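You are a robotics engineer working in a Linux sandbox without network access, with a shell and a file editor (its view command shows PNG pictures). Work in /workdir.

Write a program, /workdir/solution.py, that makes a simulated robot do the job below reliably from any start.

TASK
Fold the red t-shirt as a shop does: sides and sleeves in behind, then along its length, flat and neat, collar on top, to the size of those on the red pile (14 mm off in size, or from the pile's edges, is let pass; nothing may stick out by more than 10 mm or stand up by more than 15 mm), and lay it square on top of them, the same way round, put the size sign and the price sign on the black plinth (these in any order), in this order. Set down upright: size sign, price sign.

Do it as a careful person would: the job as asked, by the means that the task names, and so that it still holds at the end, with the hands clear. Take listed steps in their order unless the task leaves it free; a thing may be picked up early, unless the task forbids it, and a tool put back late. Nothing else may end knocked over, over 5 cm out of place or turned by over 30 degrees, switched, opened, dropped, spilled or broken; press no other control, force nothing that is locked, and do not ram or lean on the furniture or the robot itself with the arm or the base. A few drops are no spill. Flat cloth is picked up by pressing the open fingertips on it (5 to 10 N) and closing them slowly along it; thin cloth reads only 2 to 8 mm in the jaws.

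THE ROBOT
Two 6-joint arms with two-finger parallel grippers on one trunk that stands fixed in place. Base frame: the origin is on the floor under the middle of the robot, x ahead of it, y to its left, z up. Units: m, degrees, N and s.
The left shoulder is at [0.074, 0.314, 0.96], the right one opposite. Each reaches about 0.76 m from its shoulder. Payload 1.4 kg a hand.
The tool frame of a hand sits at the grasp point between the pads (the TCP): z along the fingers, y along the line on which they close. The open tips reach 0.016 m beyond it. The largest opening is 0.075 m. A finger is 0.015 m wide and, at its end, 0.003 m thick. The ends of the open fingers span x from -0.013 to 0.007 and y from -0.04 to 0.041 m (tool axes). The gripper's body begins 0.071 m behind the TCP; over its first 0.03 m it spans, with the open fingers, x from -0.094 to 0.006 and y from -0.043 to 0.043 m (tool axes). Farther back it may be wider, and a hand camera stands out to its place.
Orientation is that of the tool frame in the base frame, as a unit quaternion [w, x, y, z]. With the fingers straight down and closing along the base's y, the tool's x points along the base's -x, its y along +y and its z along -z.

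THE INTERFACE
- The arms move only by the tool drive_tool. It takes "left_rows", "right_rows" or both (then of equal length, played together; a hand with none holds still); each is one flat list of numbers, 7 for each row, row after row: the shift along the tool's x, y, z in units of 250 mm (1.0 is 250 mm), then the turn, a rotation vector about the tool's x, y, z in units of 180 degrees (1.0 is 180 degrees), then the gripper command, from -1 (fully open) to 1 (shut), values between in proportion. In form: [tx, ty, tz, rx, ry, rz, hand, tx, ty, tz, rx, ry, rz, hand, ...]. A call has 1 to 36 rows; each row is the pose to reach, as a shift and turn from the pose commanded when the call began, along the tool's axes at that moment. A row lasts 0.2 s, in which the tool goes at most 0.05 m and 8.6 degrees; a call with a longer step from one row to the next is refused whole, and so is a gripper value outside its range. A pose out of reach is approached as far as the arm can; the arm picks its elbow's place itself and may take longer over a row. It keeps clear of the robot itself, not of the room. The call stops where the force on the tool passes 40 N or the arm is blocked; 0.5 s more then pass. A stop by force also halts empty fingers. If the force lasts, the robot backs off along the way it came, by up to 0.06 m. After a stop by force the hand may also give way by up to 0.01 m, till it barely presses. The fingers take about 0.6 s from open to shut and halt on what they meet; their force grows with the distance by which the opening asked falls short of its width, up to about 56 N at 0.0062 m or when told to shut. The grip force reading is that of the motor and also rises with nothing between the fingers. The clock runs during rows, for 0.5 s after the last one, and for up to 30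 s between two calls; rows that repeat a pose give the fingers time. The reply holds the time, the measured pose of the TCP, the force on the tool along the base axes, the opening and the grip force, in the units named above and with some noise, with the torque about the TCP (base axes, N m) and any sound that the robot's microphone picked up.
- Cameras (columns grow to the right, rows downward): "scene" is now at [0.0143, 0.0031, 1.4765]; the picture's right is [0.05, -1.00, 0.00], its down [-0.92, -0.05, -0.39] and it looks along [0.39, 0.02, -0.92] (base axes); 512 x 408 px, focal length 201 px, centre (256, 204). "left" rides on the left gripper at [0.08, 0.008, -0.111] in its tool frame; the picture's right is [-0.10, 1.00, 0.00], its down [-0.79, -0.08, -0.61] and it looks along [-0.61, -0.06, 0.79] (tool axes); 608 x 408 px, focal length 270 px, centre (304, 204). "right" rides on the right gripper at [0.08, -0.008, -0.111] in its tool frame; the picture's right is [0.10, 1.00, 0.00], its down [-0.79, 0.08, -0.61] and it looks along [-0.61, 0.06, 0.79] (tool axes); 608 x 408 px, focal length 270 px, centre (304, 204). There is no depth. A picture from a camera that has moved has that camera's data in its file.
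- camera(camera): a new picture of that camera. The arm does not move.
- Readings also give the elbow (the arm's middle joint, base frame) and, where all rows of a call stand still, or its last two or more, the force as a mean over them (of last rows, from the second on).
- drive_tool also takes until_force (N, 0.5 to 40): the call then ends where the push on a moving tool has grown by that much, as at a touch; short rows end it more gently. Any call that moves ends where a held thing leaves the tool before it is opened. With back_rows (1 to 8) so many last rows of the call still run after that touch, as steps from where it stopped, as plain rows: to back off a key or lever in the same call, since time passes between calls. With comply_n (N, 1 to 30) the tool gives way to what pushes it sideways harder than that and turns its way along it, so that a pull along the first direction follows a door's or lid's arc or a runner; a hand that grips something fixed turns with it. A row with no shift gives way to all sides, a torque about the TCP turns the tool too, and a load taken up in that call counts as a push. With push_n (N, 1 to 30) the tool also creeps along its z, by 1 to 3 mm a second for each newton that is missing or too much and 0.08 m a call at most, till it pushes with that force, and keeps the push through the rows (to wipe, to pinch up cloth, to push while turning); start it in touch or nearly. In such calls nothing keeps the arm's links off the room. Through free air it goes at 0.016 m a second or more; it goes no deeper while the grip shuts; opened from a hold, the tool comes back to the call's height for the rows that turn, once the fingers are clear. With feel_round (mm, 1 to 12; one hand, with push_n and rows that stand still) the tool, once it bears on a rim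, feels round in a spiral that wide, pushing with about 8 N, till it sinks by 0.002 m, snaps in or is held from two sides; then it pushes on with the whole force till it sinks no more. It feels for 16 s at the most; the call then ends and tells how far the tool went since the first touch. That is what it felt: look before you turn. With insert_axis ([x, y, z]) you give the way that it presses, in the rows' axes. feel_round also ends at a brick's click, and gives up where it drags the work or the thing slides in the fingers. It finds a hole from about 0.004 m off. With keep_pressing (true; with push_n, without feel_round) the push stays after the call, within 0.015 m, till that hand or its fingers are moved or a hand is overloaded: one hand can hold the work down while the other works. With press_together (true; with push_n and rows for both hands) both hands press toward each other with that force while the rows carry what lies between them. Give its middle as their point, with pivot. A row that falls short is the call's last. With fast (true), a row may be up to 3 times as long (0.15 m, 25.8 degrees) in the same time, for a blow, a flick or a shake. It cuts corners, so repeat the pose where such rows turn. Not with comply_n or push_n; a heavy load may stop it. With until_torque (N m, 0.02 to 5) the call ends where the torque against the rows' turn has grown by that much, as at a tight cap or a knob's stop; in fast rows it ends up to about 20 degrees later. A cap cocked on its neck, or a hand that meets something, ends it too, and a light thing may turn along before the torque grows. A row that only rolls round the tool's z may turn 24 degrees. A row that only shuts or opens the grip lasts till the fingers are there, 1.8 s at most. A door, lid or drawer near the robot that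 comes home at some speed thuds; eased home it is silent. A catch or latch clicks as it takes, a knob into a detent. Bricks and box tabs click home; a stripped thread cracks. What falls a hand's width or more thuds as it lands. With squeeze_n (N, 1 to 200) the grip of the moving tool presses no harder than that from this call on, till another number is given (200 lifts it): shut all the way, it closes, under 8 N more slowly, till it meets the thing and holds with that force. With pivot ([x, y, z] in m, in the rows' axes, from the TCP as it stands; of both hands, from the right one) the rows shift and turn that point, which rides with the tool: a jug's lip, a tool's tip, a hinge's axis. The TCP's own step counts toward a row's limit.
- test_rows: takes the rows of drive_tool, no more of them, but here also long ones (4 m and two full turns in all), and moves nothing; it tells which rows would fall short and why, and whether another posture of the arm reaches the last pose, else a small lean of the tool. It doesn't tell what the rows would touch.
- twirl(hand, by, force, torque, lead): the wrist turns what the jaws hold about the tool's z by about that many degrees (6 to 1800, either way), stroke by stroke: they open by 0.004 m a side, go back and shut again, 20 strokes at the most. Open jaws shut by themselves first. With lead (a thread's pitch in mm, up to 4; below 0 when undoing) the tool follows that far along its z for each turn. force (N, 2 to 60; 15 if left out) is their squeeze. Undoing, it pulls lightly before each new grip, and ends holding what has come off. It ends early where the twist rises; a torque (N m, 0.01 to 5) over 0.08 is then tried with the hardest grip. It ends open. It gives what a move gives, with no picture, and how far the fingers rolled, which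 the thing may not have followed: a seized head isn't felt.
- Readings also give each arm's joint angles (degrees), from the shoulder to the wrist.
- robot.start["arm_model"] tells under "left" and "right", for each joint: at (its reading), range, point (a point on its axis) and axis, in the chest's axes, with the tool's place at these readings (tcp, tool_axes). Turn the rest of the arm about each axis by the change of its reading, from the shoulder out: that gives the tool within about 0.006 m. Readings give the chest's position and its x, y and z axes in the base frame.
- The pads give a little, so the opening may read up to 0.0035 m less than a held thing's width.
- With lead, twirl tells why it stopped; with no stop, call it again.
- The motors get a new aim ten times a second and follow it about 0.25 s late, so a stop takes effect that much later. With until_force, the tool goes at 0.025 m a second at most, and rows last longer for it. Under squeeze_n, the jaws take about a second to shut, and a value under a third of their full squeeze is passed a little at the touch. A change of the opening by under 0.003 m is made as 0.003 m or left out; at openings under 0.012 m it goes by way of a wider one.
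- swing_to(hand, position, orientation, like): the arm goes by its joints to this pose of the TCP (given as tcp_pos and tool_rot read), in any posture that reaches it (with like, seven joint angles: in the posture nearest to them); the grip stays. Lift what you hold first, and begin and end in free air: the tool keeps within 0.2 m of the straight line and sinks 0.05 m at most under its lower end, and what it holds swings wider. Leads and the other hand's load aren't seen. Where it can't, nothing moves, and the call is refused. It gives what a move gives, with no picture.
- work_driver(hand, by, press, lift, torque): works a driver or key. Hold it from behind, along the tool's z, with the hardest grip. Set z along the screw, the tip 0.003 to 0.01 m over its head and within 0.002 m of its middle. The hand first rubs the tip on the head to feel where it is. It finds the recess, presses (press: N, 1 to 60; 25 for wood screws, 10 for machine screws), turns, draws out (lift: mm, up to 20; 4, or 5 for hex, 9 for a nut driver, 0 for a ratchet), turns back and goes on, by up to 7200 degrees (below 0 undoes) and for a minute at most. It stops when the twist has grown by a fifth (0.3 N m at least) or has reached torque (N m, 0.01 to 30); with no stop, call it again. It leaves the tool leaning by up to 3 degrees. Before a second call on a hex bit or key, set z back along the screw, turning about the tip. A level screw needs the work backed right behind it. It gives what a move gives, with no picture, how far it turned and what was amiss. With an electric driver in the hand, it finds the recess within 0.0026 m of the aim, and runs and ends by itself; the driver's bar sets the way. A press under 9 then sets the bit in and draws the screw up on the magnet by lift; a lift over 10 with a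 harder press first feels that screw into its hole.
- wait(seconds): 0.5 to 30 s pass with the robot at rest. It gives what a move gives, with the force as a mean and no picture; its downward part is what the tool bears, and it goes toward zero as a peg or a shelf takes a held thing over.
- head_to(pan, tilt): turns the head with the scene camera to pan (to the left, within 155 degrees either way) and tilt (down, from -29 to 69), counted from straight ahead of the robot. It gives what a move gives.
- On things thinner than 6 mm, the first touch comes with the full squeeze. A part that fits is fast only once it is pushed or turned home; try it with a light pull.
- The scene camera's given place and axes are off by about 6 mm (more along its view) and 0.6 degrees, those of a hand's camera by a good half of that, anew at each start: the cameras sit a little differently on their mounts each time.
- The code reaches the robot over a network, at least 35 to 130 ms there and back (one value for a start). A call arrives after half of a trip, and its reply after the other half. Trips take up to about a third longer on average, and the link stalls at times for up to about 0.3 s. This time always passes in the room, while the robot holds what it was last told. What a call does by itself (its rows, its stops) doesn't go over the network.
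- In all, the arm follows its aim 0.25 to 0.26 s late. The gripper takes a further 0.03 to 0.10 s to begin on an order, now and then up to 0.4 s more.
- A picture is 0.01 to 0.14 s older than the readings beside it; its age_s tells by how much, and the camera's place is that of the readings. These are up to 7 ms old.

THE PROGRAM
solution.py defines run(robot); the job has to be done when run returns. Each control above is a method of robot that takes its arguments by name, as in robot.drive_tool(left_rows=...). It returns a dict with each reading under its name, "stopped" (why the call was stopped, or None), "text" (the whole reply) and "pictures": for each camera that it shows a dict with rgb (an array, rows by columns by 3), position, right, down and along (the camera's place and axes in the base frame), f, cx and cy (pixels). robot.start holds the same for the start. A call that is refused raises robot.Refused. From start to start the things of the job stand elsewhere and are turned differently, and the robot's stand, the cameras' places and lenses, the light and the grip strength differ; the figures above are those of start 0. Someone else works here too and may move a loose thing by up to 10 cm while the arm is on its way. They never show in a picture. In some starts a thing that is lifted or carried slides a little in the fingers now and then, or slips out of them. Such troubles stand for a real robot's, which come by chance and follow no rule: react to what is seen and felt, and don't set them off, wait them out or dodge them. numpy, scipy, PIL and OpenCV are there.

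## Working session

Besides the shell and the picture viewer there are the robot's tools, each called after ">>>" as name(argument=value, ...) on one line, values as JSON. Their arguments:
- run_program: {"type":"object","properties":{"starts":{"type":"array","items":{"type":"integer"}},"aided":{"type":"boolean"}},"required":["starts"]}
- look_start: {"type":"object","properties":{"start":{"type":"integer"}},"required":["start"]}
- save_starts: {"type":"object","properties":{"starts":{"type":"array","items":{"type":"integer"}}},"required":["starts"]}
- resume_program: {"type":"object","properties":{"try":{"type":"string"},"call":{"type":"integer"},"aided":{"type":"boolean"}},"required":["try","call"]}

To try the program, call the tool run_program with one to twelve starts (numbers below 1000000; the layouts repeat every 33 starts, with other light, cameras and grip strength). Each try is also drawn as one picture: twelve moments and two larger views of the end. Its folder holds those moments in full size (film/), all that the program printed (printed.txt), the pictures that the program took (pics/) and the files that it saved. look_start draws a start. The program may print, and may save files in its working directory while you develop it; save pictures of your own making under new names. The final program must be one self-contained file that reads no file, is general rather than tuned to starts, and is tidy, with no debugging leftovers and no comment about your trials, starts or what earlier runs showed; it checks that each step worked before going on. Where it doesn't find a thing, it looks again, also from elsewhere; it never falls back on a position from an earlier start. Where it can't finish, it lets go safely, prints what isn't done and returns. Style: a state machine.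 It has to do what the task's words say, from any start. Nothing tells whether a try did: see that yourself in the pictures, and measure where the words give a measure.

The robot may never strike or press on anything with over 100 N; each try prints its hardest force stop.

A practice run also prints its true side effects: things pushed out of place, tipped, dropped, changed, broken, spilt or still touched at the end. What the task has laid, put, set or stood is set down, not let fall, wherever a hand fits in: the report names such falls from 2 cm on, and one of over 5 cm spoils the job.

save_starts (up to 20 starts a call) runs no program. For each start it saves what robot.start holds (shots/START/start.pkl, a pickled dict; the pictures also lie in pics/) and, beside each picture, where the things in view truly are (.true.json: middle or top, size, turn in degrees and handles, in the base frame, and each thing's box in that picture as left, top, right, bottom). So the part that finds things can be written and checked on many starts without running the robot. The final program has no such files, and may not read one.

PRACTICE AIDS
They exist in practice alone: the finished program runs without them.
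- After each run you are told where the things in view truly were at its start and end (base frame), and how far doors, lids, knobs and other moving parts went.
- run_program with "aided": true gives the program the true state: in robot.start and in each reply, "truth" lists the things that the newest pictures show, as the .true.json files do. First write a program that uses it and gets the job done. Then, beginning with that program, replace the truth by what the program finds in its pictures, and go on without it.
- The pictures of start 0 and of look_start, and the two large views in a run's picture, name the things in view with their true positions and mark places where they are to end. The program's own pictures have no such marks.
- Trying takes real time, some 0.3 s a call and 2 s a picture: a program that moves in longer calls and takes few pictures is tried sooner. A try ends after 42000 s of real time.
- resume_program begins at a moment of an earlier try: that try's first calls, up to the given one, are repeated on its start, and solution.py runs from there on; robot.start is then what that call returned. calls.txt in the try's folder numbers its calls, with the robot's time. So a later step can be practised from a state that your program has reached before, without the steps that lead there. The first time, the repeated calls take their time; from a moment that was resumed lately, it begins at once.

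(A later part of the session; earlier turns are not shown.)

```bash
cd /workdir; cat src/e_cloth.py src/e_pile.py
```

```text
# ---------------------------------------------------------------- handling cloth

PINCH_OPENING, PINCH_FORCE = 0.03, 10
HOLDS_CLOTH = 0.001  # the jaws read more than this with cloth between them


def holding(arms, hands):
    return all(arms.width(hand) > HOLDS_CLOTH for hand in hands)


def pinch(arms, grips, opening=PINCH_OPENING):
    """Sets one fingertip on the cloth and one beside its edge, and draws the outer one to the inner one.

    Each hand's grip is a point on the edge, the direction into the cloth and the hand's attitude.
    """
    middles = {hand: edge + inward * (opening / 2 - 0.004) for hand, (edge, inward, _) in grips.items()}
    for hand, (_, _, rot) in grips.items():
        arms.travel(hand, middles[hand] + 0.05 * UP, rot, opening)
    for height, speed in ((0.008, 0.08), (-0.001, 0.03)):
        arms.follow({hand: [(middles[hand] + height * UP, rot)] for hand, (_, _, rot) in grips.items()}, speed=speed)
    arms.bear_down(list(grips), PINCH_FORCE)
    stages = [*np.arange(0.0055, 0.75 * opening, 0.0055) / opening, 1, 1]
    arms.play({hand: [(arms.aim[hand][0] + inward * opening / 2 * min(1.2 * shut + 0.1, 1), arms.aim[hand][1],
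                       opening * (1 - shut)) for shut in stages] for hand, (_, inward, _) in grips.items()})
    if not holding(arms, grips):
        raise Failed("the fingers did not catch the cloth")


def carry(arms, paths, speed):
    if not arms.follow(paths, speed=speed) or not holding(arms, paths):
        raise Failed("the cloth did not come along")


def smooth_out(arms, hands, direction, height, stroke):
    """Lets go and brushes on over the cloth, which lays the pinched edge flat."""
    arms.shift({hand: UP * (height - arms.height(hand)) for hand in hands}, opening=PINCH_OPENING)
    for _ in range(2):
        arms.shift({hand: UP * np.clip(height - arms.height(hand), -0.004, 0.004) + direction * stroke / 2
                    for hand in hands}, speed=0.06)
    arms.rise(hands, height + 0.07)


def press_and_drag(arms, holds, frames, opening=0.04, depth=0.003, above=0.025):
    """Presses the open fingertips on the cloth and slides it over the table through the frames.

    Each hand's hold is a place and a heading in those frames, and a lean to the side.
    """
    paths = {hand: [] for hand in holds}
    for frame, (hand, (u, v, heading, side)) in itertools.product(frames, holds.items()):
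        tip = frame.at(u, v, -depth)
        rot = lean_to_reach(hand, tip + 0.01 * UP, attitude(frame.yaw + heading, 0, side), slack=0.018)
        paths[hand].append((tip + UP * abs(rot[2, 1]) * opening / 2, rot))

    def over_start(hand, height):
        tip, rot = paths[hand][0]
        return tip + height * UP, lean_to_reach(hand, tip + height * UP, rot, slack=0.016)

    for hand in sorted(holds, key=lambda hand: paths[hand][0][0][0]):
        if np.linalg.norm(arms.tip(hand)[0] - paths[hand][0][0]) > 0.15:
            arms.travel(hand, *over_start(hand, above + 0.045), opening)
    for height, speed in ((above + 0.045, 0.1), (above, 0.08), (0, 0.04)):
        arms.follow({hand: [over_start(hand, height)] for hand in holds}, speed=speed)
    if not (arms.follow({hand: path[1:] for hand, path in paths.items()}, speed=0.07) and arms.catch_up(holds)):
        raise Failed("the hands were stopped while sliding the t-shirt")
    arms.rise(list(holds), above + 0.045)


# ---------------------------------------------------------------- the folds

CUFF_SLANT = bearing(CUFF_TOP - CUFF_LOW)
CORNER_FOLD = {"left": 0.08, "right": 0.069}  # how far from the shirt's middle the side folds are laid
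SLEEVE_FOLD = {"left": 0.075, "right": 0.07}
CUFF_SHARE, SLEEVE_SHIFT = 0.7, (0.006, 0.018)
LENGTH_FOLD = 0.167  # how far from the hem the cross fold is laid
STRIP_LENGTH = STRIP[:, 0].max()
HEM_REACH = 0.6  # the farthest x to which the hands can bring the shoulders
LAY_GRIP, LAY_OPENING, HANG = (0.042, 0.053), 0.046, 0.18
LAY_TILT = {"left": 36, "right": 30}
LAY_SCOOP = 9  # the lean that puts the outer finger on the table while the inner one is on all the layers
HOLDS_PACKAGE = 0.003
LAY_PATH = ((-0.16, 0.18), (-0.15, 0.15), (-0.105, 0.115), (-0.055, 0.07), (-0.02, 0.035), (0, 0.018))


def flap_path(arms, hand, shirt, goal, top, headings, count):
    """The arc on which the hand turns a pinched flap over to the goal, given as for the shirt's left side."""
    sign = SIGN[hand]
    start = shirt.local(arms.tip(hand)[0]) * (1, sign)
    tilt, path = np.degrees(np.arccos(-arms.target(hand)[1][2, 2])), []
    for share in np.linspace(0, 1, count + 1)[1:]:
        over = (1 - np.cos(np.pi * share)) / 2
        u, v = start + (goal - start) * (share, over)
        tip = shirt.at(u, sign * v, top * np.sin(np.pi * share) + 0.017 * share)
        yaw = shirt.yaw + sign * np.interp(over, (0, 1), headings)
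        tilt = max(tilt, least_tilt(hand, tip, yaw, 0.016 + 0.004 * share))
        path.append((tip, attitude(yaw, tilt)))
    return path


def fold_corner(arms, hand, shirt):
    """Turns the corner of the hem over, which begins the side fold."""
    sign, fold, rot = SIGN[hand], CORNER_FOLD[hand], attitude(shirt.yaw)
    inward = -sign * rot[:, 1]
    pinch(arms, {hand: (shirt.at(0.022, sign * HEM_CORNER[1]), inward, rot)})
    u, v = shirt.local(arms.tip(hand)[0]) * (1, sign)
    carry(arms, {hand: flap_path(arms, hand, shirt, vec(u, 2 * fold - v), 0.6 * (v - fold), (0, 0), 8)}, 0.08)
    smooth_out(arms, (hand,), inward, 0.013, 0.03)


def find_sleeve(view, shirt, sign):
    """The frame in which the open shirt's outline fits one sleeve, which may have swung about its shoulder."""
    points = view.lift(view.cloth_edges(), CLOTH)
    u, v = (shirt.local(points) * (1, sign)).T
    points, shoulder = points[(u > 0.12) & (np.abs(v - 0.19) < 0.07)], SHOULDER * (1, sign)
    fits = [fit_outline(points, shirt.moved(*shoulder, sign * swing).moved(*-shoulder), SHIRT,
                        lambda local: (sign * local[:, 1] > 0.148) & (local[:, 0] > 0.18), (0.01, 0.005, 0.002))
            for swing in (0, 10, 20)]
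    sleeve, count = max(fits, key=lambda fit: fit[1])
    if count < 25:
        raise Failed("the sleeve does not lie open")
    return sleeve


def fold_sleeve(arms, hand, shirt, sleeve):
    """Turns the sleeve and the rest of its side over."""
    sign, fold = SIGN[hand], SLEEVE_FOLD[hand]
    cuff = sleeve.at(*(CUFF_LOW + CUFF_SHARE * (CUFF_TOP - CUFF_LOW)) * (1, sign))
    far = np.linalg.norm((cuff - arm_base(hand))[:2])
    yaw = sleeve.yaw + sign * (CUFF_SLANT - np.interp(far, (0.5, 0.56), (0, 20)))
    inward = -sign * attitude(yaw)[:, 1]
    tilt = max(least_tilt(hand, cuff + step, yaw) for step in (0.05 * UP, PINCH_OPENING * inward - 0.01 * UP))
    pinch(arms, {hand: (cuff, inward, attitude(yaw, tilt))})
    u, v = sleeve.local(arms.tip(hand)[0]) * (1, sign)
    headings = (sign * (yaw - shirt.yaw), -CUFF_SLANT)
    path = flap_path(arms, hand, shirt, vec(u, 2 * fold - v) + SLEEVE_SHIFT, 0.55 * (v - fold), headings, 12)
    carry(arms, {hand: path}, 0.1)
    smooth_out(arms, (hand,), -sign * path[-1][1][:, 1], 0.013 if hand == "left" else 0.016, 0.05)


def side_profile(view, shirt, sign):
    """How far a folded side lies from the shirt's middle, at places from the hem to the shoulder."""
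    u, v = (shirt.local(view.lift(view.cloth_edges(), FOLD_EDGE)) * (1, sign)).T
    bands = [v[(np.abs(u - along) < 0.012) & (v > 0.03) & (v < 0.24)] for along in np.arange(0.03, 0.3, 0.05)]
    if min(map(len, bands)) < 2:
        raise Failed("a side of the t-shirt is hidden")
    return np.array([np.median(band) for band in bands])


def quarter_turn(arms, strip, goal):
    """Turns the strip to the left: half way to the goal, or from there to the goal."""
    start, end = strip.moved(STRIP_LENGTH / 2, 0), goal.moved(STRIP_LENGTH / 2, 0)
    if end.yaw - start.yaw > 110:
        holds, end = {"left": (0.115, 0.02, -15, 0), "right": (-0.115, -0.045, -60, 0)}, start.towards(end, 0.5)
    else:
        holds = {"left": (0.115, -0.02, -122, -8), "right": (-0.11, -0.04, -165, 0)}
    press_and_drag(arms, holds, start.way_to(end))


def shoulder_corner(view, strip, sign):
    points = strip.local(view.lift(view.cloth_edges(), FOLD_EDGE)) * (1, sign)
    points = points[(np.abs(points - (0.32, 0.081)) < (0.06, 0.029)).all(1)]
    if len(points) < 5:
        raise Failed("a shoulder of the t-shirt is hidden")
    outward = points.sum(1)
    return strip.at(*points[outward > outward.max() - 0.003].mean(0) * (1, sign))


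def fold_across(arms, view, strip):
    """Takes the strip, whose collar points at the robot, by the shoulders and lays them on the hem.

    Gives the frame of the package that this makes.
    """
    tilt, grips, yaws = 32, {}, {}
    for hand in HANDS:
        corner, yaw = shoulder_corner(view, strip, -SIGN[hand]), strip.yaw + SIGN[hand] * 58
        roll = wrap(yaw - bearing(corner - arm_base(hand)))
        yaw += np.clip(roll, -100, 100) - roll
        rot, yaws[hand] = attitude(yaw, tilt), (yaw, strip.yaw + SIGN[hand] * 130)
        inward = SIGN[hand] * rot[:, 1]
        grips[hand] = (corner + 0.002 * inward - 0.006 * turn("z", yaw)[:, 0], inward, rot)
    pinch(arms, grips, 0.034)
    held = {hand: strip.local(arms.tip(hand)[0]) - (0, SIGN[hand] * 0.004) for hand in HANDS}
    pull = strip.origin[0] - HEM_REACH
    if pull > 0.005:
        carry(arms, {hand: [(strip.at(u + pull * share, v, z), grips[hand][2]) for share, z in ((0.2, 0.012), (1, 0.025))]
                     for hand, (u, v) in held.items()}, 0.08)
        strip = strip.moved(pull, 0)
    paths = {hand: [] for hand in HANDS}
    for over, (hand, (u, v)) in itertools.product((1 - np.cos(np.linspace(0, np.pi, 17)[1:])) / 2, held.items()):
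        height = np.interp(over, (0, 0.03, 0.12, 0.85, 1), (0.02, 0.045, 0.075, 0.075, 0.03))
        tip = strip.at(u + 2 * (LENGTH_FOLD - u) * over, v, height)
        rot = attitude(np.interp(over, (0, 1), yaws[hand]), tilt)
        paths[hand].append((tip, lean_to_reach(hand, tip, rot, slack=0.016)))
    carry(arms, paths, 0.12)
    smooth_out(arms, HANDS, -strip.axes[:, 0], 0.027, 0.035)
    return strip.moved(LENGTH_FOLD - LENGTH / 2, 0, -180)


def shift_package(arms, hand, package, goal):
    """Slides the package over the table, with the hand leaning ahead only, so that both fingers bear."""
    frames = package.way_to(goal)
    for tilt, heading in itertools.product(range(0, 46, 3), sorted(range(-90, 91, 10), key=abs)):
        if all(reachable(hand, frame.at(-0.008, 0, 0.01), attitude(frame.yaw + heading, tilt), 0.02) for frame in frames):
            break
    else:
        raise Failed(f"the {hand} hand can't reach the folded t-shirt")
    path = [(frame.at(-0.008, 0, -0.001), attitude(frame.yaw + heading, tilt)) for frame in frames]
    tip, rot = path[0]
    arms.travel(hand, tip + 0.08 * UP, lean_to_reach(hand, tip + 0.08 * UP, rot, slack=0.016), FULL_OPEN)
    for height, speed in ((0.035, 0.08), (0, 0.04)):
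        arms.move(hand, tip + height * UP, rot, speed=speed)
    if not (arms.follow({hand: path[1:]}, speed=0.07) and arms.catch_up([hand])):
        raise Failed("the hand was stopped while sliding the t-shirt")
    arms.rise([hand], 0.08)


def lay_pose(hand, frame, u, v, z, scoop=0.0):
    """A hand's pose at its side of a folded shirt, closing along the shirt's length."""
    tip = frame.at(u, SIGN[hand] * v, z)
    rot = frame.axes @ turn("y", scoop) @ attitude(-90 * SIGN[hand], LAY_TILT[hand])
    return tip, lean_to_reach(hand, tip, rot, most=65, slack=0.016)


def hem_left_behind(arms, hand, package):
    view = arms.look(hand)
    places = np.array([[package.at(u, SIGN[hand] * v) for u in (0.035, 0.045, 0.055)] for v in (0.02, 0.035, 0.05)])
    return view.sample(view.red_mask().astype(np.float32), places).mean() > 0.3


def lift_package(arms, package):
    """Takes the package by shoulders and hem and lifts it till it hangs. Gives the u at which each hand holds it."""
    u, v = LAY_GRIP
    pinch(arms, {hand: (package.at(u + LAY_OPENING - 0.004, SIGN[hand] * v), -package.axes[:, 0],
                        lay_pose(hand, package, u + 0.02, v, 0.05, LAY_SCOOP)[1]) for hand in HANDS}, LAY_OPENING)
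    held = {hand: package.local(arms.tip(hand)[0])[0] for hand in HANDS}

    def arcs(*angles):
        return {hand: [lay_pose(hand, package, held[hand] - 0.11 * (1 - np.cos(angle)), v + 0.002, HANG * np.sin(angle),
                                LAY_SCOOP * np.cos(angle)) for angle in np.radians(angles)] for hand in HANDS}

    arms.follow(arcs(15, 30), speed=0.1)
    if any(arms.width(hand) < HOLDS_PACKAGE or hem_left_behind(arms, hand, package) for hand in HANDS):
        arms.follow(arcs(15, 6), speed=0.1)
        smooth_out(arms, HANDS, package.axes[:, 0], 0.02, 0.04)
        raise Failed("the fingers did not catch all the layers")
    carry(arms, arcs(45, 60, 75, 90), 0.1)
    return held


def lay_on_pile(arms, held, pile):
    """Hangs the package over the pile's near edge and lays it down from there."""
    paths = {hand: [lay_pose(hand, pile, u + 0.008 + back, LAY_GRIP[1] + 0.002, PILE_TOP + z) for back, z in LAY_PATH]
             for hand, u in held.items()}
    carry(arms, {hand: path[:1] for hand, path in paths.items()}, 0.1)
    carry(arms, {hand: path[1:] for hand, path in paths.items()}, 0.08)
    arms.grip(HANDS, PINCH_OPENING, 2)
    arms.shift({hand: 0.04 * pile.axes[:, 0] + 0.006 * UP for hand in HANDS}, speed=0.05)
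    arms.rise(HANDS, PILE_TOP + 0.06)


def pat_down(arms, pile):
    """Presses the bulges out of the side folds of the shirt on the pile."""
    arms.grip(HANDS, LAY_OPENING)
    for u in (0.005, -0.048):
        arms.follow({hand: [lay_pose(hand, pile, u, 0.058, PILE_TOP + z) for z in (0.05, 0.004, 0.004, 0.05)]
                     for hand in HANDS}, speed=0.07)
    arms.rise(HANDS, PILE_TOP + 0.1)


# ---------------------------------------------------------------- sliding the pile

PILE_GYRATION = 0.072  # turning the pile by a radian is as hard as sliding it this far
MOST_SLANT, MOST_OFFSET = 20, 0.04  # of an easy push, against the normal and the middle of the side that it bears on
STROKE, PUSH_LEAD = 0.16, 0.003  # the longest push between two looks, and how far the fingers bear ahead of their tips

# Stances of the pushing hand, the best first: its heading against the push and its tilt.
LOADED_STANCES = ((180, -24), (180, -18), (0, 47), (180, -13), (180, -7), (180, 0), (180, 6), (180, 12))
BARE_STANCES = ((180, -7), (180, -13), (180, 0), (180, -20), (0, 47), (180, 6), (180, 12))


class Push:
    """A push on the left or the right side of the lowest shirt, which takes the pile on an arc from start to end."""

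    def __init__(self, start, end):
        self.start, self.end = start, end
        self.turn = end.yaw - start.yaw
        ahead, aside = 2 * start.towards(end, 0.5).local(end.origin) + 1e-9
        self.length, self.side = np.hypot(ahead, aside), -np.sign(aside)
        self.offset = (PILE_GYRATION**2 * np.radians(self.turn) + self.side * WIDTH / 2 * ahead) / aside
        strain = max(abs(np.degrees(np.arctan(ahead / aside))) / MOST_SLANT, abs(self.offset) / MOST_OFFSET)
        self.cost = 0.02 + self.length * (1 + 0.3 * strain**2 + 10 * max(strain - 1, 0))

    def frame(self, share):
        scale = share * np.sinc(share * self.turn / 360) / np.sinc(self.turn / 360)
        chord = turn("z", (share - 1) * self.turn / 2) @ (self.end.origin - self.start.origin)
        return Frame(self.start.origin + scale * chord, self.start.yaw + share * self.turn)

    def frames(self):
        return [self.frame(share) for share in np.linspace(0, 1, int(self.length / 0.02) + 2)]

    def stroke(self, stances, blocks):
        """A hand, its opening and its poses, with both fingertips low on the side; None if no hand reaches."""
        offset, frames = np.clip(self.offset, -0.06, 0.052), self.frames()
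        places = [(frames[0], 0.03, 0.06), (frames[0], 0.03, 0)] + [(frame, PUSH_LEAD, 0) for frame in frames]
        places += [(frames[-1], 0.03, 0), (frames[-1], 0.03, 0.06)]
        choices = itertools.product(range(-52, 53, 4), stances, HANDS[::-1])
        for lean, stance, hand in sorted(choices, key=lambda choice: abs(choice[0]) + 8 * stances.index(choice[1])):
            slope, poses = np.sin(np.radians(abs(lean))), []
            opening = min(FULL_OPEN, 0.01 / max(slope, 0.01), 2 * (0.065 - abs(offset + 0.005)))
            near, far = np.interp(offset + vec(-1, 1) * opening / 2, *PILE[:5].T)
            taper = bearing((opening, far - near))
            leaning = turn("z", (taper - 90) * self.side) @ turn("x", lean) @ attitude(*stance)
            for frame, back, height in places:
                pose = (frame.at(offset, self.side * ((near + far) / 2 + back), 0.005 + slope * opening / 2 + height),
                        frame.axes @ leaning)
                if not (reachable(hand, *pose, 0.016) and keeps_clear(*pose, opening, blocks)):
                    break
                poses.append(pose)
            else:
                return hand, opening, poses
        return None


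def plan_push(pile, goal, stances, blocks):
    """The next push and its stroke: straight to the goal, or the first of two that keep best clear of the blocks."""
    def clearance(frame):
        return min(gap(frame.world(PILE), block.outline) for block in blocks)

    plans = [[Push(pile, goal)]]
    for length, side, slant, offset in itertools.product((0.03, 0.05, 0.08, 0.12, 0.16, 0.22), (-1, 1),
                                                         np.radians(np.linspace(-1, 1, 5) * MOST_SLANT),
                                                         np.linspace(-0.06, 0.06, 13)):
        ahead, aside = length * np.sin(slant), -side * length * np.cos(slant)
        half = np.degrees(offset * aside - side * WIDTH / 2 * ahead) / PILE_GYRATION**2 / 2
        if abs(half) < 20:
            via = pile.moved(0, 0, half).moved(ahead, aside, half)
            plans.append([Push(pile, via), Push(via, goal)])
    least, lowest, best = min(clearance(pile), clearance(goal), 0.015), np.inf, None
    for cost, plan in sorted(((sum(push.cost for push in plan), plan) for plan in plans), key=lambda pair: pair[0]):
        if cost > lowest:
            break
        cost += 20 * max(least - min(clearance(frame) for push in plan for frame in push.frames()), 0)
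        push = Push(pile, plan[0].frame(1 / np.ceil(plan[0].length / STROKE)))
        stroke = cost < lowest and push.stroke(stances, blocks)
        if stroke:
            lowest, best = cost, (push, stroke)
    if not best:
        raise Failed("no hand can reach the side of the pile")
    return best


def push_pile(arms, hand, opening, poses):
    over, beside, *path, back, away = poses
    arms.travel(hand, *over, opening)
    arms.move(hand, beside[0] + 0.003 * UP, speed=0.08)
    arms.trim(hand, beside[0], 0.002)
    droop = (arms.target(hand)[0] - arms.tip(hand)[0]) * UP
    if not arms.follow({hand: [(tip + droop, rot) for tip, rot in path + path[-1:] * 2]}, speed=0.07):
        raise Failed("the hand was stopped while sliding the pile")
    arms.follow({hand: [back, away]}, speed=0.1)
    arms.park(hand)
```

```bash
cd /workdir; cat src/f_signs.py src/g_job.py
```

```text
# ---------------------------------------------------------------- handling the signs

SIGN_GRIP, SIGN_CARRY, SIGN_HOVER = 0.013, 0.009, 0.08  # heights: of the fingertips at it, of it when carried, over it
SIGN_SQUEEZE, FULL_SQUEEZE = 30, 200


class SignGrip:
    """A grip from above, with the hand turned by `heading` against the sign and leaning ahead by `tilt`."""

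    def __init__(self, hand, heading, tilt):
        self.hand, self.heading, self.tilt = hand, heading, tilt
        self.span = SIGN_SIZE[0] if heading % 180 else SIGN_SIZE[1]
        self.opening = min(self.span + 0.03, FULL_OPEN)

    def pose(self, frame, height):
        rot = attitude(frame.yaw + self.heading, self.tilt)
        return frame.at(0, 0, height + SIGN_GRIP + 0.008) + 0.008 * rot[:, 2], rot

    def possible(self, frame, height, blocks):
        """Whether the hand can be at a sign there, with its fingers and its camera clear of the blocks."""
        tip, rot = self.pose(frame, height)
        return reachable(self.hand, tip, rot, 0.016) and keeps_clear(tip, rot, self.opening, blocks)

    def hover(self, frame, base):
        tip, rot = self.pose(frame, base + SIGN_HOVER - SIGN_GRIP)
        return tip, lean_to_reach(self.hand, tip, rot, most=30)


def sign_route(grip, sign, goal, table, blocks):
    """Frames and heights for a low way round the blocks; low, so that a sign that slips does not fall far."""
    hand, start = grip.hand, sign.frame

    def unwound(frame):
        radial = bearing(frame.origin - arm_base(hand))
        return Frame(frame.origin, radial + wrap(frame.yaw + grip.heading - radial) - grip.heading)

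    start, end = unwound(start), unwound(goal.frame)
    middle = start.towards(end, 0.5)
    detours = sorted(itertools.product(np.arange(-0.15, 0.16, 0.05), repeat=2), key=np.linalg.norm)
    for step in detours:
        via = Frame(middle.origin[:2] + step, middle.yaw)
        route = []
        for frame in start.way_to(via) + via.way_to(end)[1:]:
            foot = hull(frame.world(SIGN_FOOT))
            near = [block.top for block in blocks if gap(foot, block.outline) < 0.035]
            height = SIGN_CARRY + max([0] + [top for top in near if top <= PLINTH_TOP])
            if (inside(foot, table).min() < 0.01 or not grip.possible(frame, height, blocks)
                    or any(block.top > PLINTH_TOP and gap(foot, block.outline) < 0.008 for block in blocks)):
                break
            route.append((frame, height))
        else:
            return route
    return None


def plan_sign(hand, sign, goals, table, blocks):
    """The easiest grip with which the hand can bring the sign to one of the goals, that goal, and the route."""
    grips = [SignGrip(hand, heading, tilt) for heading in (0, 90, 180, 270) for tilt in range(0, 46, 5)]
    for grip in sorted(grips, key=lambda grip: grip.tilt + (22 if grip.heading % 180 else 0)):
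        if grip.possible(sign.frame, sign.base, blocks):
            for goal in [goal for goal in goals if grip.possible(goal.frame, goal.base, blocks)][:4]:
                route = sign_route(grip, sign, goal, table, blocks)
                if route:
                    return grip, goal, route
    raise Failed(f"the {hand} hand has no way to move the sign")


def move_sign(arms, sign, grip, goal, route):
    """From over the sign: takes it, carries it along the route and sets it down."""
    hand = grip.hand
    tip, rot = grip.pose(sign.frame, sign.base)
    arms.move(hand, tip + 0.04 * UP, rot, opening=grip.opening, speed=0.08)
    arms.trim(hand, tip + 0.04 * UP, 0.003)
    if not arms.shift({hand: -0.04 * UP}, speed=0.06):
        raise Failed("the hand was stopped on its way down to the sign")
    arms.grip([hand], 0, 6, squeeze_n=SIGN_SQUEEZE)
    if abs(arms.width(hand) - grip.span) > 0.006:
        raise Failed("the fingers did not catch the sign")
    held = arms.tip(hand)[0] - tip
    path = [grip.pose(frame, height + held[2]) for frame, height in route]
    arms.move(hand, *path[0], speed=0.05)
    arms.trim(hand, path[0][0], 0.003)
    droop = arms.target(hand)[0][2] - arms.tip(hand)[0][2]
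    if (not arms.follow({hand: [(tip + droop * UP, rot) for tip, rot in path[1:]]}, speed=0.12)
            or abs(arms.width(hand) - grip.span) > 0.006):
        raise Failed("the sign did not come along")
    arms.trim(hand, path[-1][0], 0.003)
    for _ in range(3):
        left = arms.tip(hand)[0][2] - grip.pose(goal.frame, goal.base + held[2])[0][2]
        if left < 0.0015:
            break
        arms.shift({hand: -min(left + 0.001, 0.012 if _ == 0 else 0.004) * UP}, speed=0.03)
    arms.follow({hand: [arms.target(hand)] * 4}, opening=grip.opening, squeeze_n=FULL_SQUEEZE)
    arms.rise([hand], goal.base + SIGN_HOVER, speed=0.08)

# ---------------------------------------------------------------- the job

HEAD_POSES = ((-5, 58), (-25, 52), (20, 64))
ATTEMPTS, VISITS = 4, 16  # how often a state may fail, and how often it may be entered
PILE_MEETS, PACKAGE_MEETS = -0.12, 0.07  # the y at which both hands reach the pile and the folded t-shirt


class Job:
    """A state machine. Each state looks, acts, checks the outcome and gives the next state."""

    def __init__(self, robot):
        self.robot = robot
        self.arms = Arms(robot)
        self.table = self.edge = self.plinth = self.pile = self.home = self.shirt = self.spot = None
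        self.sides, self.visits = list(HANDS), []
        self.to_do = ["folding the t-shirt", "laying it on the pile", "putting the signs on the plinth"]

    def run(self):
        state, failures = self.survey, []
        while state:
            self.visits.append(state)
            if failures.count(state) >= ATTEMPTS or self.visits.count(state) > VISITS:
                state = self.return_pile if state in (self.fetch_pile, self.stack) else None
                continue
            try:
                state = state()
            except (Failed, self.robot.Refused) as trouble:
                print(f"{state.__name__}: {trouble}")
                failures.append(state)
                if not self.let_go():
                    break
        print("Not done: " + ", ".join(self.to_do) if self.to_do else "The job is done.")

    # ------------------------------------------------------------ looking

    def find(self, finder):
        """What the finder makes of a view from the head; it looks again from elsewhere if need be."""
        for attempt, pose in enumerate(HEAD_POSES):
            if attempt:
                self.arms.turn_head(*pose)
            try:
                return finder(self.arms.look("scene"))
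            except Failed as trouble:
                last = trouble
            finally:
                if attempt:
                    self.arms.turn_head(*HEAD_POSES[0])
        raise last

    def find_shirt(self, outline, keep=off_cuffs, turned=0):
        """Finds the shirt anew by the outline that it should have by now. Gives the view, with the pile left out."""
        def finder(view):
            view = view.without(self.pile, PILE * 1.05, PILE_TOP)
            yaws = self.shirt.yaw + np.arange(-30, turned + 31, 3)
            score, frame = match_outline(view, view.red_mask(), outline, CLOTH, yaws)
            if score < 0.6:
                raise Failed("the t-shirt does not have the shape that it should")
            return view, fit_outline(view.lift(view.cloth_edges(), 0.003), frame, outline, keep)[0]

        view, self.shirt = self.find(finder)
        return view

    def find_unmoved_part(self):
        """Finds the shirt by the parts that the fold of the present side leaves where they are."""
        sign = SIGN[self.sides[0]]
        outline, sure = (SHIRT, off_cuffs) if len(self.sides) == 2 else (HALF_FOLDED, off_lower_sides)
        return self.find_shirt(outline, lambda local: sure(local) & (sign * local[:, 1] < 0.045))

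    def find_package(self):
        def finder(view):
            view = view.without(self.pile, PILE * 1.05, PILE_TOP)
            return view, find_block(view, PACKAGE, PACKAGE_TOP, self.shirt)

        view, self.shirt = self.find(finder)
        return view

    def find_pile(self, outline, top):
        self.pile = self.find(lambda view: find_block(view.without(self.shirt, outline, top), PILE, PILE_TOP, self.pile))

    def locate_sign(self, view, name):
        return find_sign(view, self.table, self.plinth, name)

    def find_signs(self):
        return {name: self.find(lambda view: self.locate_sign(view, name)) for name in SIGN_NAMES}

    # ------------------------------------------------------------ helpers

    def park(self, hands=HANDS):
        for hand in hands:
            self.arms.park(hand)

    def choose_spot(self):
        """The place for the folding: near the robot, and far enough from the pile for the hands to work."""
        self.spot = Frame((max(self.edge + 0.012, 0.265), max(self.pile.world(PILE)[:, 1].max() + 0.205, 0)), 0)

    def meeting(self):
        return Frame((max(self.edge + 0.095, 0.4), PACKAGE_MEETS), 0)

    def slide_pile(self, goal, stances):
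        push, stroke = plan_push(self.pile, goal, stances, [Block(self.plinth, PLINTH, PLINTH_TOP)])
        push_pile(self.arms, *stroke)
        self.pile = push.end

    def let_go(self):
        """Lowers what is held, opens the hands and takes them away."""
        arms = self.arms
        try:
            for hand in HANDS[::-1]:
                if arms.opening[hand] < HOLDS_CLOTH < arms.width(hand):
                    arms.shift({hand: UP * min(SIGN_GRIP - arms.height(hand), 0)}, until_force=25)
                arms.grip([hand], max(arms.opening[hand], min(arms.width(hand) + 0.03, FULL_OPEN)), 3,
                          squeeze_n=FULL_SQUEEZE)
                arms.rise([hand], 0.12)
            self.park(sorted(HANDS, key=lambda hand: -arms.tip(hand)[0][0]))
        except (Failed, self.robot.Refused) as trouble:
            print(f"The hands could not be taken away: {trouble}")
            return False
        return True

    def bring_sign(self, hand, name, signs, goals):
        """Takes a sign to one of the goals, with a close look from over it before the grip."""
        blocks = [Block(self.plinth, PLINTH, PLINTH_TOP), Block(self.pile, CORNERS * (LENGTH, WIDTH) / 2, 0.08)]
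        blocks += [signs[other] for other in SIGN_NAMES if other != name]
        sign = signs[name]
        for _ in range(4):
            grip, goal, route = plan_sign(hand, sign, goals, self.table, blocks)
            self.arms.travel(hand, *grip.hover(sign.frame, sign.base), grip.opening)
            before, sign = sign.frame, self.locate_sign(self.arms.look(hand), name)
            turned = wrap(sign.frame.yaw - before.yaw, 180)
            sign = sign_block(Frame(sign.frame.origin, before.yaw + turned), sign.base)
            route = grip.possible(sign.frame, sign.base, blocks) and sign_route(grip, sign, goal, self.table, blocks)
            if route and sign.frame.distance(before) < 0.015 and abs(turned) < 20:
                move_sign(self.arms, sign, grip, goal, route)
                return self.park([hand])
        raise Failed(f"the {name} is not where the hand can take it")

    def free_places(self, xs, ys, yaws, signs, name):
        """Places on the table that are well clear of the other sign."""
        frames = [Frame((x, y), yaw) for x, y, yaw in itertools.product(xs, ys, yaws)]
        return [sign_block(frame) for frame in frames if inside(frame.origin, self.table) > 0.055
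                and all(frame.distance(sign.frame) > 0.11 for other, sign in signs.items() if other != name)]

    # ------------------------------------------------------------ states

    def survey(self):
        """Calibrates hands and cameras on the open shirt, and finds the things."""
        arms = self.arms
        arms.calibration = Calibration()
        self.park()
        arms.turn_head(*HEAD_POSES[0])
        shirt = self.find(find_open_shirt)
        shots = [arms.shot("scene")]
        for hand in HANDS:
            for posture in survey_poses(hand, shirt, 8):
                arms.swing(hand, posture.joints, FULL_OPEN)
                shots.append(arms.shot(hand))
            arms.park(hand)
        if self.find(find_open_shirt).distance(shirt) > 0.004:
            raise Failed("the t-shirt has been moved")
        self.shirt, shares = arms.calibration.fit(shots, shirt)
        if np.median(shares) < 0.7:
            raise Failed("the views of the t-shirt don't agree")
        self.table = self.find(find_table)
        xs = np.arange(0.1, 0.6, 0.002)
        self.edge = xs[np.argmax(inside(np.column_stack([xs, 0 * xs]), self.table) > 0)]
        self.plinth = self.find(lambda view: find_plinth(view, self.table))
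        self.find_pile(SHIRT, CLOTH)
        self.choose_spot()
        return self.clear_room

    def clear_room(self):
        """Stands the signs aside where they are in the way of the folding."""
        room = hull(np.vstack([self.shirt.world(SHIRT), self.spot.world(CORNERS * (0.2, 0.225) + (0.17, 0)),
                               self.meeting().world([(0.02, 0.225), (0.12, 0.225)])]))
        signs = self.find_signs()
        in_the_way = [name for name in SIGN_NAMES if gap(signs[name].outline, room) < 0.025]
        if not in_the_way:
            return self.centre_shirt
        name = max(in_the_way, key=lambda name: signs[name].frame.origin[1])
        goals = self.free_places(np.arange(0.3, 0.6, 0.03), np.arange(0.3, 0.6, 0.03), (0, 90, 180, 270), signs, name)
        goals = sorted((goal for goal in goals if gap(goal.outline, room) > 0.06),
                       key=lambda goal: goal.frame.distance(signs[name].frame) + 0.5 * abs(goal.frame.origin[0] - 0.42))
        self.bring_sign("left", name, signs, goals)
        return self.clear_room

    def centre_shirt(self):
        """Draws the open shirt to where both arms reach all of it."""
        self.find_shirt(SHIRT)
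        ahead, aside = self.spot.local(self.shirt.at(0.2, 0)) - (0.2, 0)
        if ahead > 0.025 or abs(aside) > 0.025 or abs(self.shirt.yaw) > 6:
            u = 0.04 if ahead > 0.45 * abs(aside) else 0.17  # drawn sideways by its hem, it would wrinkle
            holds = {hand: (u, 0.1 * SIGN[hand], 0, 0) for hand in HANDS}
            press_and_drag(self.arms, holds, self.shirt.way_to(self.spot))
            self.park()
            self.shirt = self.spot
            self.find_shirt(SHIRT)
        return self.fold_hem_corner

    def fold_hem_corner(self):
        hand = self.sides[0]
        self.find_shirt(SHIRT if len(self.sides) == 2 else HALF_FOLDED)
        fold_corner(self.arms, hand, self.shirt)
        self.park([hand])
        return self.fold_side

    def fold_side(self):
        hand = self.sides[0]
        view = self.find_unmoved_part()
        fold_sleeve(self.arms, hand, self.shirt, find_sleeve(view, self.shirt, SIGN[hand]))
        self.park([hand])
        self.sides.pop(0)
        return self.fold_hem_corner if self.sides else self.turn_round

    def turn_round(self):
        """Turns the collar to the robot, so that it points away after the last fold, as on the pile."""
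        self.find_shirt(STRIP, off_lower_sides, turned=90)
        if self.shirt.yaw > 160:
            return self.fold_length
        middle = self.spot.moved(STRIP_LENGTH / 2 - 0.01 * (self.spot.origin[0] > self.edge + 0.03), 0, 176)
        quarter_turn(self.arms, self.shirt, middle.moved(-STRIP_LENGTH / 2, 0))
        self.park(HANDS[::-1])
        return self.turn_round

    def fold_length(self):
        view = self.find_shirt(STRIP, off_lower_sides)
        self.shirt = fold_across(self.arms, view, self.shirt)
        self.park()
        self.to_do.pop(0)
        return self.line_up

    def line_up(self):
        """Slides the package to the left, which makes room for the pile between the arms."""
        self.find_package()
        goal = self.meeting()
        ahead, aside = goal.local(self.shirt.origin)
        if ahead < 0.03 and -0.012 < aside < 0.025 and abs(self.shirt.yaw) < 12:
            self.find_pile(PACKAGE * 1.05, PACKAGE_TOP)
            self.home = self.pile
            self.to_do.append("sliding the pile back")
            return self.fetch_pile
        shift_package(self.arms, "left", self.shirt, goal)
        self.park(["left"])
        self.shirt = goal
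        return self.line_up

    def fetch_pile(self):
        """Slides the pile, a push at a time, to where both hands reach it."""
        x, y, _ = self.home.origin
        goal = Frame((max(x - 0.2 * (PILE_MEETS - y), min(x, 0.47)), PILE_MEETS), 4)
        self.find_pile(PACKAGE * 1.05, PACKAGE_TOP)
        if self.pile.origin[1] > PILE_MEETS - 0.02 and abs(self.pile.yaw - goal.yaw) < 12:
            return self.stack
        self.slide_pile(goal, BARE_STANCES)
        return self.fetch_pile

    def stack(self):
        self.find_package()
        lay_on_pile(self.arms, lift_package(self.arms, self.shirt), self.pile)
        pat_down(self.arms, self.pile)
        self.park()
        self.to_do.pop(0)
        return self.return_pile

    def return_pile(self):
        """Slides the pile, a push at a time, back to where it stood, but not tight against the plinth."""
        tight = max(0.025 - gap(self.home.world(PILE), self.plinth.world(PLINTH)), 0)
        goal = Frame(self.home.origin + tight * unit(self.home.origin - self.plinth.origin), self.home.yaw)
        self.pile = self.find(lambda view: find_block(view, PILE, PILE_TOP + 0.02, self.pile))
        leeway = np.interp(self.visits.count(self.return_pile), (4, 8), (1, 1.5))
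        if self.pile.distance(goal) < 0.018 * leeway and abs(self.pile.yaw - goal.yaw) < 13 * leeway:
            self.to_do.remove("sliding the pile back")
            return self.place_signs if len(self.to_do) == 1 else None
        self.slide_pile(goal, LOADED_STANCES)
        return self.return_pile

    def place_signs(self):
        """The left hand brings each sign to the middle of the table, the right one from there to the plinth."""
        signs = self.find_signs()
        waiting = [name for name in SIGN_NAMES if inside(self.plinth.local(signs[name].outline), PLINTH).min() < 0.003]
        if not waiting:
            self.to_do.pop(0)
            return None
        name = min(waiting, key=lambda name: signs[name].frame.origin[1])
        if signs[name].frame.origin[1] > 0.06:
            xs = min(self.plinth.origin[0], 0.39) + vec(0, 0.04, 0.08)
            self.bring_sign("left", name, signs, self.free_places(xs, (0, 0.04), (0, 180, 90, 270), signs, name))
        else:
            taken = [self.plinth.local(signs[other].frame.origin)[1] for other in SIGN_NAMES if other not in waiting]
            v = 0.043 if taken and taken[0] < 0 else -0.043
            goals = [sign_block(self.plinth.moved(u, v, yaw), PLINTH_TOP) for u in (0, -0.011) for yaw in (-90, 90)]
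            self.bring_sign("right", name, signs, goals)
        return self.place_signs


def run(robot):
    Job(robot).run()
```

```bash
cd /workdir; cat dev/dbg.py dev/e26.py dev/b.sh dev/h39.py dev/lv.py; cat dev/fake2.py
```

```text
# ======== development aids
import time, json, os, glob, traceback
np.set_printoptions(precision=4,suppress=True,linewidth=170)
T0=time.time()
LOG=open('log.txt','w',buffering=1)
def log(*a): LOG.write(' '.join(str(x) for x in a)+'\n')
_print=print
def print(*a): _print(*a); log('PRINT',*a)
_play=Arms.play
NC=[0]; TEXT=[]; LT=[0]; TRUTH={}
class Spy:
    def __init__(s,r): s.r=r
    def __getattr__(s,k):
        f=getattr(s.r,k)
        if k in('start','Refused'): return f
        def g(**kw):
            NC[0]+=1; r=f(**kw); LT[0]=r.get('t',LT[0])
            for t in r.get('truth') or []:
                n=t['name']+('' if 'folded' not in t['name'] else 'T' if t['centre'][2]>0.76 else 'B'); TRUTH[n]=t
            if k=='drive_tool': TEXT.append(r['text'])
            return r
        return g
_init=Arms.__init__
def init(self,robot): _init(self,Spy(robot))
Arms.__init__=init
def play(self,rows,**o):
    TEXT.clear(); ok=_play(self,rows,**o); l=self.reading
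    extra=[x[:250] for x in '\n'.join(TEXT).split('\n') if x and not x.startswith(('left_','right_','chest','head','t:','left joints','right joints'))]
    for hand,rr in rows.items():
        want=rr[-1][0]; tip,R=self.tip(hand)
        log(f"  #{NC[0]} t={l['t']} {hand[0]} n={len(rr)} tip={((tip-UP*TABLE)*1000).round(1)} d={((self.read_pose(hand)[0]-want)*1000).round(0)} z={R[:,2].round(2)} F={l[hand+'_force']} w={l[hand+'_gripper_width']*1000:.1f} gf={l[hand+'_finger_force']} wall={time.time()-T0:.0f}",o or '',extra or '','' if ok else 'NOTOK')
    return ok
Arms.play=play
NS=[0]; STATE=['']
def snap(arms,cam,name):
    v=arms.calibration.view(*arms.shot(cam)); keep(v,cam,name); return v
def keep(v,cam,name):
    NS[0]+=1; f='v%02d_%s_%s'%(NS[0],name,cam[0]); cv2.imwrite(f+'.png',v.rgb[:,:,::-1])
    json.dump(dict(position=v.origin.tolist(),right=v.axes[:,0].tolist(),down=v.axes[:,1].tolist(),along=v.axes[:,2].tolist(),f=v.focal,cx=v.centre[0]+.5,cy=v.centre[1]+.5),open(f+'.json','w'))
    log('  pic',f)
Arms.look=lambda self,cam: snap(self,cam,STATE[0])
def fr(F): return '(%.4f %.4f %.1f)'%(F.origin[0],F.origin[1],F.yaw)
def number(): return int(os.getcwd().split('start')[-1])
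def counter():
    try: k=int(open('/workdir/dev/counter').read())
    except Exception: k=0
    open('/workdir/dev/counter','w').write(str(k+1)); return k
def profile(view,shirt,name):
    l=shirt.local(view.lift(view.cloth_edges(),0.005)); out=[]
    for s in (1,-1):
        row=[]
        for u in (0.02,0.07,0.12,0.17,0.22,0.27,0.31):
            m=(np.abs(l[:,0]-u)<0.012)&(l[:,1]*s>0.04)&(l[:,1]*s<0.16)
            row.append(np.median(l[m,1]*s)*1000 if m.sum()>2 else np.nan)
        out.append(row)
    out=np.array(out); f=lambda r:' '.join('%4.0f'%x for x in r)
    log('  PROF %-14s'%name,'L',f(out[0]),'| R',f(out[1]),'| W',f(out.sum(0)))
def overhead(arms,hand,point,dist=0.33):
    best=None
    for yaw in range(-120,121,15):
      for tilt in range(-10,46,5):
        rot=attitude(yaw,tilt); ray=rot@unit(vec(-0.42,0,0.9)); cam=point-ray*dist; pos=cam-rot@HAND_CAMERA
        P=Posture(hand,pos,rot)
        if P.reachable(0.022) and np.all(np.abs(P.joints)<(135,107,163,79,70,108)) and (best is None or ray[2]<best[0]): best=(ray[2],pos+rot@TIP,rot)
    arms.travel(hand,best[1],best[2],FULL_OPEN)
def measure(arms,F,name,hand='right',z=0.0,side=True,dist=0.33):
    overhead(arms,hand,F.at(0,0,z),dist)
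    v=snap(arms,hand,name+'top'); l=F.local(v.lift(v.cloth_edges(),z+0.01)); l=l[np.abs(l).max(1)<0.125]
    if len(l)>5: log('MEAS',name,fr(F),'u',np.percentile(l[:,0]*1000,(0.3,99.7)).round(),'v',np.percentile(l[:,1]*1000,(0.3,99.7)).round(),'size',np.diff(np.percentile(l*1000,(0.3,99.7),axis=0),axis=0).round())
    if side:
        a=bearing(F.origin-arm_base(hand)); t=F.at(0,0,z+0.08)-turn("z",a)[:,0]*0.15; arms.travel(hand,t,lean_to_reach(hand,t,attitude(a,45)),FULL_OPEN); snap(arms,hand,name+'side')
    arms.park(hand)
def truths(tag):
    for n,t in TRUTH.items():
        if n=='red t-shirt': log('  TRUE',tag,'shirt',t['centre'],'top',t['top_z'],'own',t['own_corners'][:2],'neck',t['neck'])
        elif 'folded' in n and tag in('line_up','fetch_pile','stack','return_pile','place_signs','end'): log('  TRUE',tag,n[-1],t['centre'],t['yaw'],t['tilt'])
        elif 'sign' in n and tag in('clear_room','place_signs','end'): log('  TRUE',tag,n,t['centre'],t['yaw'],t['tilt'])
def enc(x):
    if isinstance(x,Frame): return dict(F=[*x.origin[:2],x.yaw])
    if isinstance(x,np.ndarray): return dict(A=x.tolist())
    if isinstance(x,dict): return dict(D={k:enc(v) for k,v in x.items()})
    if isinstance(x,(list,tuple)): return [enc(v) for v in x]
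    return x.item() if isinstance(x,np.generic) else x
def dec(x):
    if isinstance(x,list): return [dec(v) for v in x]
    if isinstance(x,dict): return Frame(x['F'][:2],x['F'][2]) if 'F' in x else np.array(x['A']) if 'A' in x else {k:dec(v) for k,v in x['D'].items()}
    return x
SAVED=[]; BEFORE={}; STOP=[None]; FIRST=[None]
class Stop(Exception): pass
def traced(name,f):
    def g(self):
        if FIRST[0]: first=FIRST.pop(); FIRST.append(None); return getattr(self,first)
        STATE[0]=name; a=self.arms
        SAVED.append(dict(t=LT[0],call=NC[0],state=name,job={k:enc(v) for k,v in self.__dict__.items() if k not in('robot','arms','visits')},cal=enc(a.calibration.__dict__),aim=enc(a.aim),opening=a.opening)); json.dump(SAVED,open('states.json','w'))
        log('STATE',name,'call',NC[0],'t',LT[0],'shirt',self.shirt and fr(self.shirt),'pile',self.pile and fr(self.pile))
        if name in BEFORE: BEFORE[name](self)
        if STOP[0]==name: raise Stop()
        try: return f(self)
        except Failed: log(traceback.format_exc(limit=-3)); raise
        finally: truths(name)
    g.__name__=name; return g
_src=open('/workdir/src/g_job.py').read()
import re as _re
for _n in _re.findall(r'def (\w+)\(self\):',_src[_src.index('--- states'):]):
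    if not _n.startswith('find_'): setattr(Job,_n,traced(_n,getattr(Job,_n)))
_fs=Job.find_shirt
def _find_shirt(self,*a,**k):
    v=_fs(self,*a,**k); log('  found',fr(self.shirt)); profile(v,self.shirt,STATE[0]); return v
Job.find_shirt=_find_shirt
_fp=Job.find_package
def _find_package(self):
    want=self.shirt; v=_fp(self); l=self.shirt.local(block_edges(v,self.shirt,PACKAGE,0.024)); log('  package',fr(self.shirt),'want',fr(want),'size',(np.ptp(l,axis=0)*1000).round()); return v
Job.find_package=_find_package
_fsl=find_sleeve
def find_sleeve(view,shirt,sign):
    f=_fsl(view,shirt,sign); log('  sleeve swing %.1f'%(sign*(f.yaw-shirt.yaw))); return f
_ls=Job.locate_sign
def _locate(self,view,name):
    b=_ls(self,view,name); t=TRUTH.get(name); log('  sign',name,fr(b.frame),b.base,t and (((b.frame.origin-t['centre'])[:2]*1000).round(),round(wrap(b.frame.yaw-t['yaw'],180)))); return b
Job.locate_sign=_locate
_ms=move_sign
def move_sign(arms,sign,grip,goal,route):
    log('  MOVE',grip.hand,'heading',grip.heading,'tilt',grip.tilt,fr(sign.frame),'->',fr(goal.frame),len(route)); return _ms(arms,sign,grip,goal,route)
_pp=plan_push
def plan_push(pile,goal,stances,blocks):
    push,(h,o,p)=r=_pp(pile,goal,stances,blocks); truths('fetch_pile'); log('  PUSH',h,'open %.0f'%(o*1000),'z',p[2][1][:,2].round(2),fr(push.start),'->',fr(push.end),'goal',fr(goal),'offset %.0f'%(push.offset*1000)); return r
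def setup(job): pass
def run(robot):
    job=Job(robot); t=robot.start['t']
    if t>1:
        for f in sorted(glob.glob('/workdir/runs/*_start%d/states.json'%number()),reverse=True):
            s=[s for s in json.load(open(f)) if abs(s['t']-t)<0.06]
            if s: break
        s=s[0]; log('resumed',f,s['state']); job.__dict__.update({k:dec(v) for k,v in s['job'].items()}); job.arms.calibration.__dict__.update(dec(s['cal']))
        job.arms.aim={h:tuple(p) for h,p in dec(s['aim']).items()}; job.arms.opening=s['opening']; FIRST[0]=s['state']; NC[0]=s['call']+1
    setup(job)
    try: job.run()
    except Stop: pass
    except Exception: log('CRASH',traceback.format_exc()); _print('CRASH')
    log('END t',LT[0])
def stereo(arms,F,name,hand='right',z=0.045):
    overhead(arms,hand,F.at(0,0,z),0.27); log('STEREO',name,fr(F),z); snap(arms,hand,name+'A')
    t,r=arms.target(hand); d=unit((arm_base(hand)-t)*(1,1,0))
    arms.move(hand,t+0.05*d); arms.robot.wait(seconds=0.5); snap(arms,hand,name+'B')
    log('TOP',name,TRUTH.get('red t-shirt',{}).get('top_z'),TRUTH.get('red t-shirt',{}).get('centre'))
def setup(job):
    def laid(j):
        if not getattr(j,'judged',0): j.judged=1; measure(j.arms,j.pile,'laid',z=0.045,side=False); truths('end')
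    def fin(j):
        if j.judged==1: j.judged=2; measure(j.arms,j.pile,'final',z=0.045); truths('end')
    BEFORE['return_pile']=laid; BEFORE['place_signs']=fin
    BEFORE['stack']=lambda j: measure(j.arms,j.shirt,'pk',hand='left',side=False)
#!/bin/sh
cd /workdir; cat src/[a-x]_*.py dev/dbg.py "$@" > solution.py; python3 -m py_compile solution.py && echo built
exec(open('/workdir/dev/lv.py').read())
import re
# heading from the print against the fitted heading, on all scene pictures with a pile or a package
out=[]
for f in sorted(glob.glob('runs/0[45][690]_start*/v*_s.png')):
    if not re.search('v01_survey|line_up|fetch_pile|return_pile',f): continue
    v=lv(f)
    for blob in red_blobs(v):
        px=v.pixels()[blob&~v.red_mask()]; s,F=match_outline(v,blob,PILE*1.05,0.02,range(0,90,10))
        top=0.024 if F.origin[1]>-0.07 else 0.06 if 'return' in f else 0.04; poly=PACKAGE if top<0.03 else PILE
        F=match_outline(v,blob,poly*1.05,top/2,range(0,90,10))[1]
        try: G=find_block(v,poly,top,F); h=bearing(F.origin-v.lift(px,top).mean(0)); out.append((round(wrap(h-G.yaw)),len(px),round(G.yaw),top,f[5:]))
        except Failed as e: print(f,e)
out.sort(); print(len(out),out[:5],out[-5:],min(o[1] for o in out))
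import json,glob,os,sys
src=''.join(open(f).read() for f in sorted(glob.glob('/workdir/src/[a-x]_*.py')))
exec(src)
np.set_printoptions(precision=4,suppress=True,linewidth=170)
def lv(f):
    c=json.load(open(f[:-4]+'.json')); c['rgb']=cv2.imread(f)[:,:,::-1].copy(); return View(c)
def fr(F): return '(%.4f %.4f %.1f)'%(F.origin[0],F.origin[1],F.yaw)
def ortho(view,F,z,half=0.13,res=0.0007,pts=(),polys=()):
    n=int(2*half/res); a=half-np.arange(n)*res; U,V=np.meshgrid(a,a,indexing='ij')
    P=F.origin+np.stack([U,V,np.full_like(U,z)],-1)@F.axes.T
    im=view.sample(view.rgb[:,:,::-1].copy(),P)
    px=lambda l:np.round((half-np.asarray(l)[...,::-1])/res).astype(np.int32)
    for p in polys: cv2.polylines(im,[px(p)],True,(255,255,0),1)
    for p in pts: cv2.circle(im,tuple(map(int,px(p))),1,(0,255,0),-1)
    return im
sys.path.insert(0,'/workdir/dev')
from mont import mont
def show(ims,cols): cv2.imwrite('/workdir/dev/m.png',mont(ims,cols))
find_block=lambda view,poly,top,near=None:near
hem_left_behind=lambda *a:False
_q=quarter_turn
def quarter_turn(arms,strip,goal):
    _q(arms,strip,goal); L=STRIP_LENGTH/2
    J[0].shirt=strip.moved(L,0).towards(goal.moved(L,0),0.5).moved(0,0,-2).moved(-L,0) if goal.yaw-strip.yaw>110 else goal.moved(L,0,-float(os.environ.get('LAG',4))).moved(-L,0)
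```

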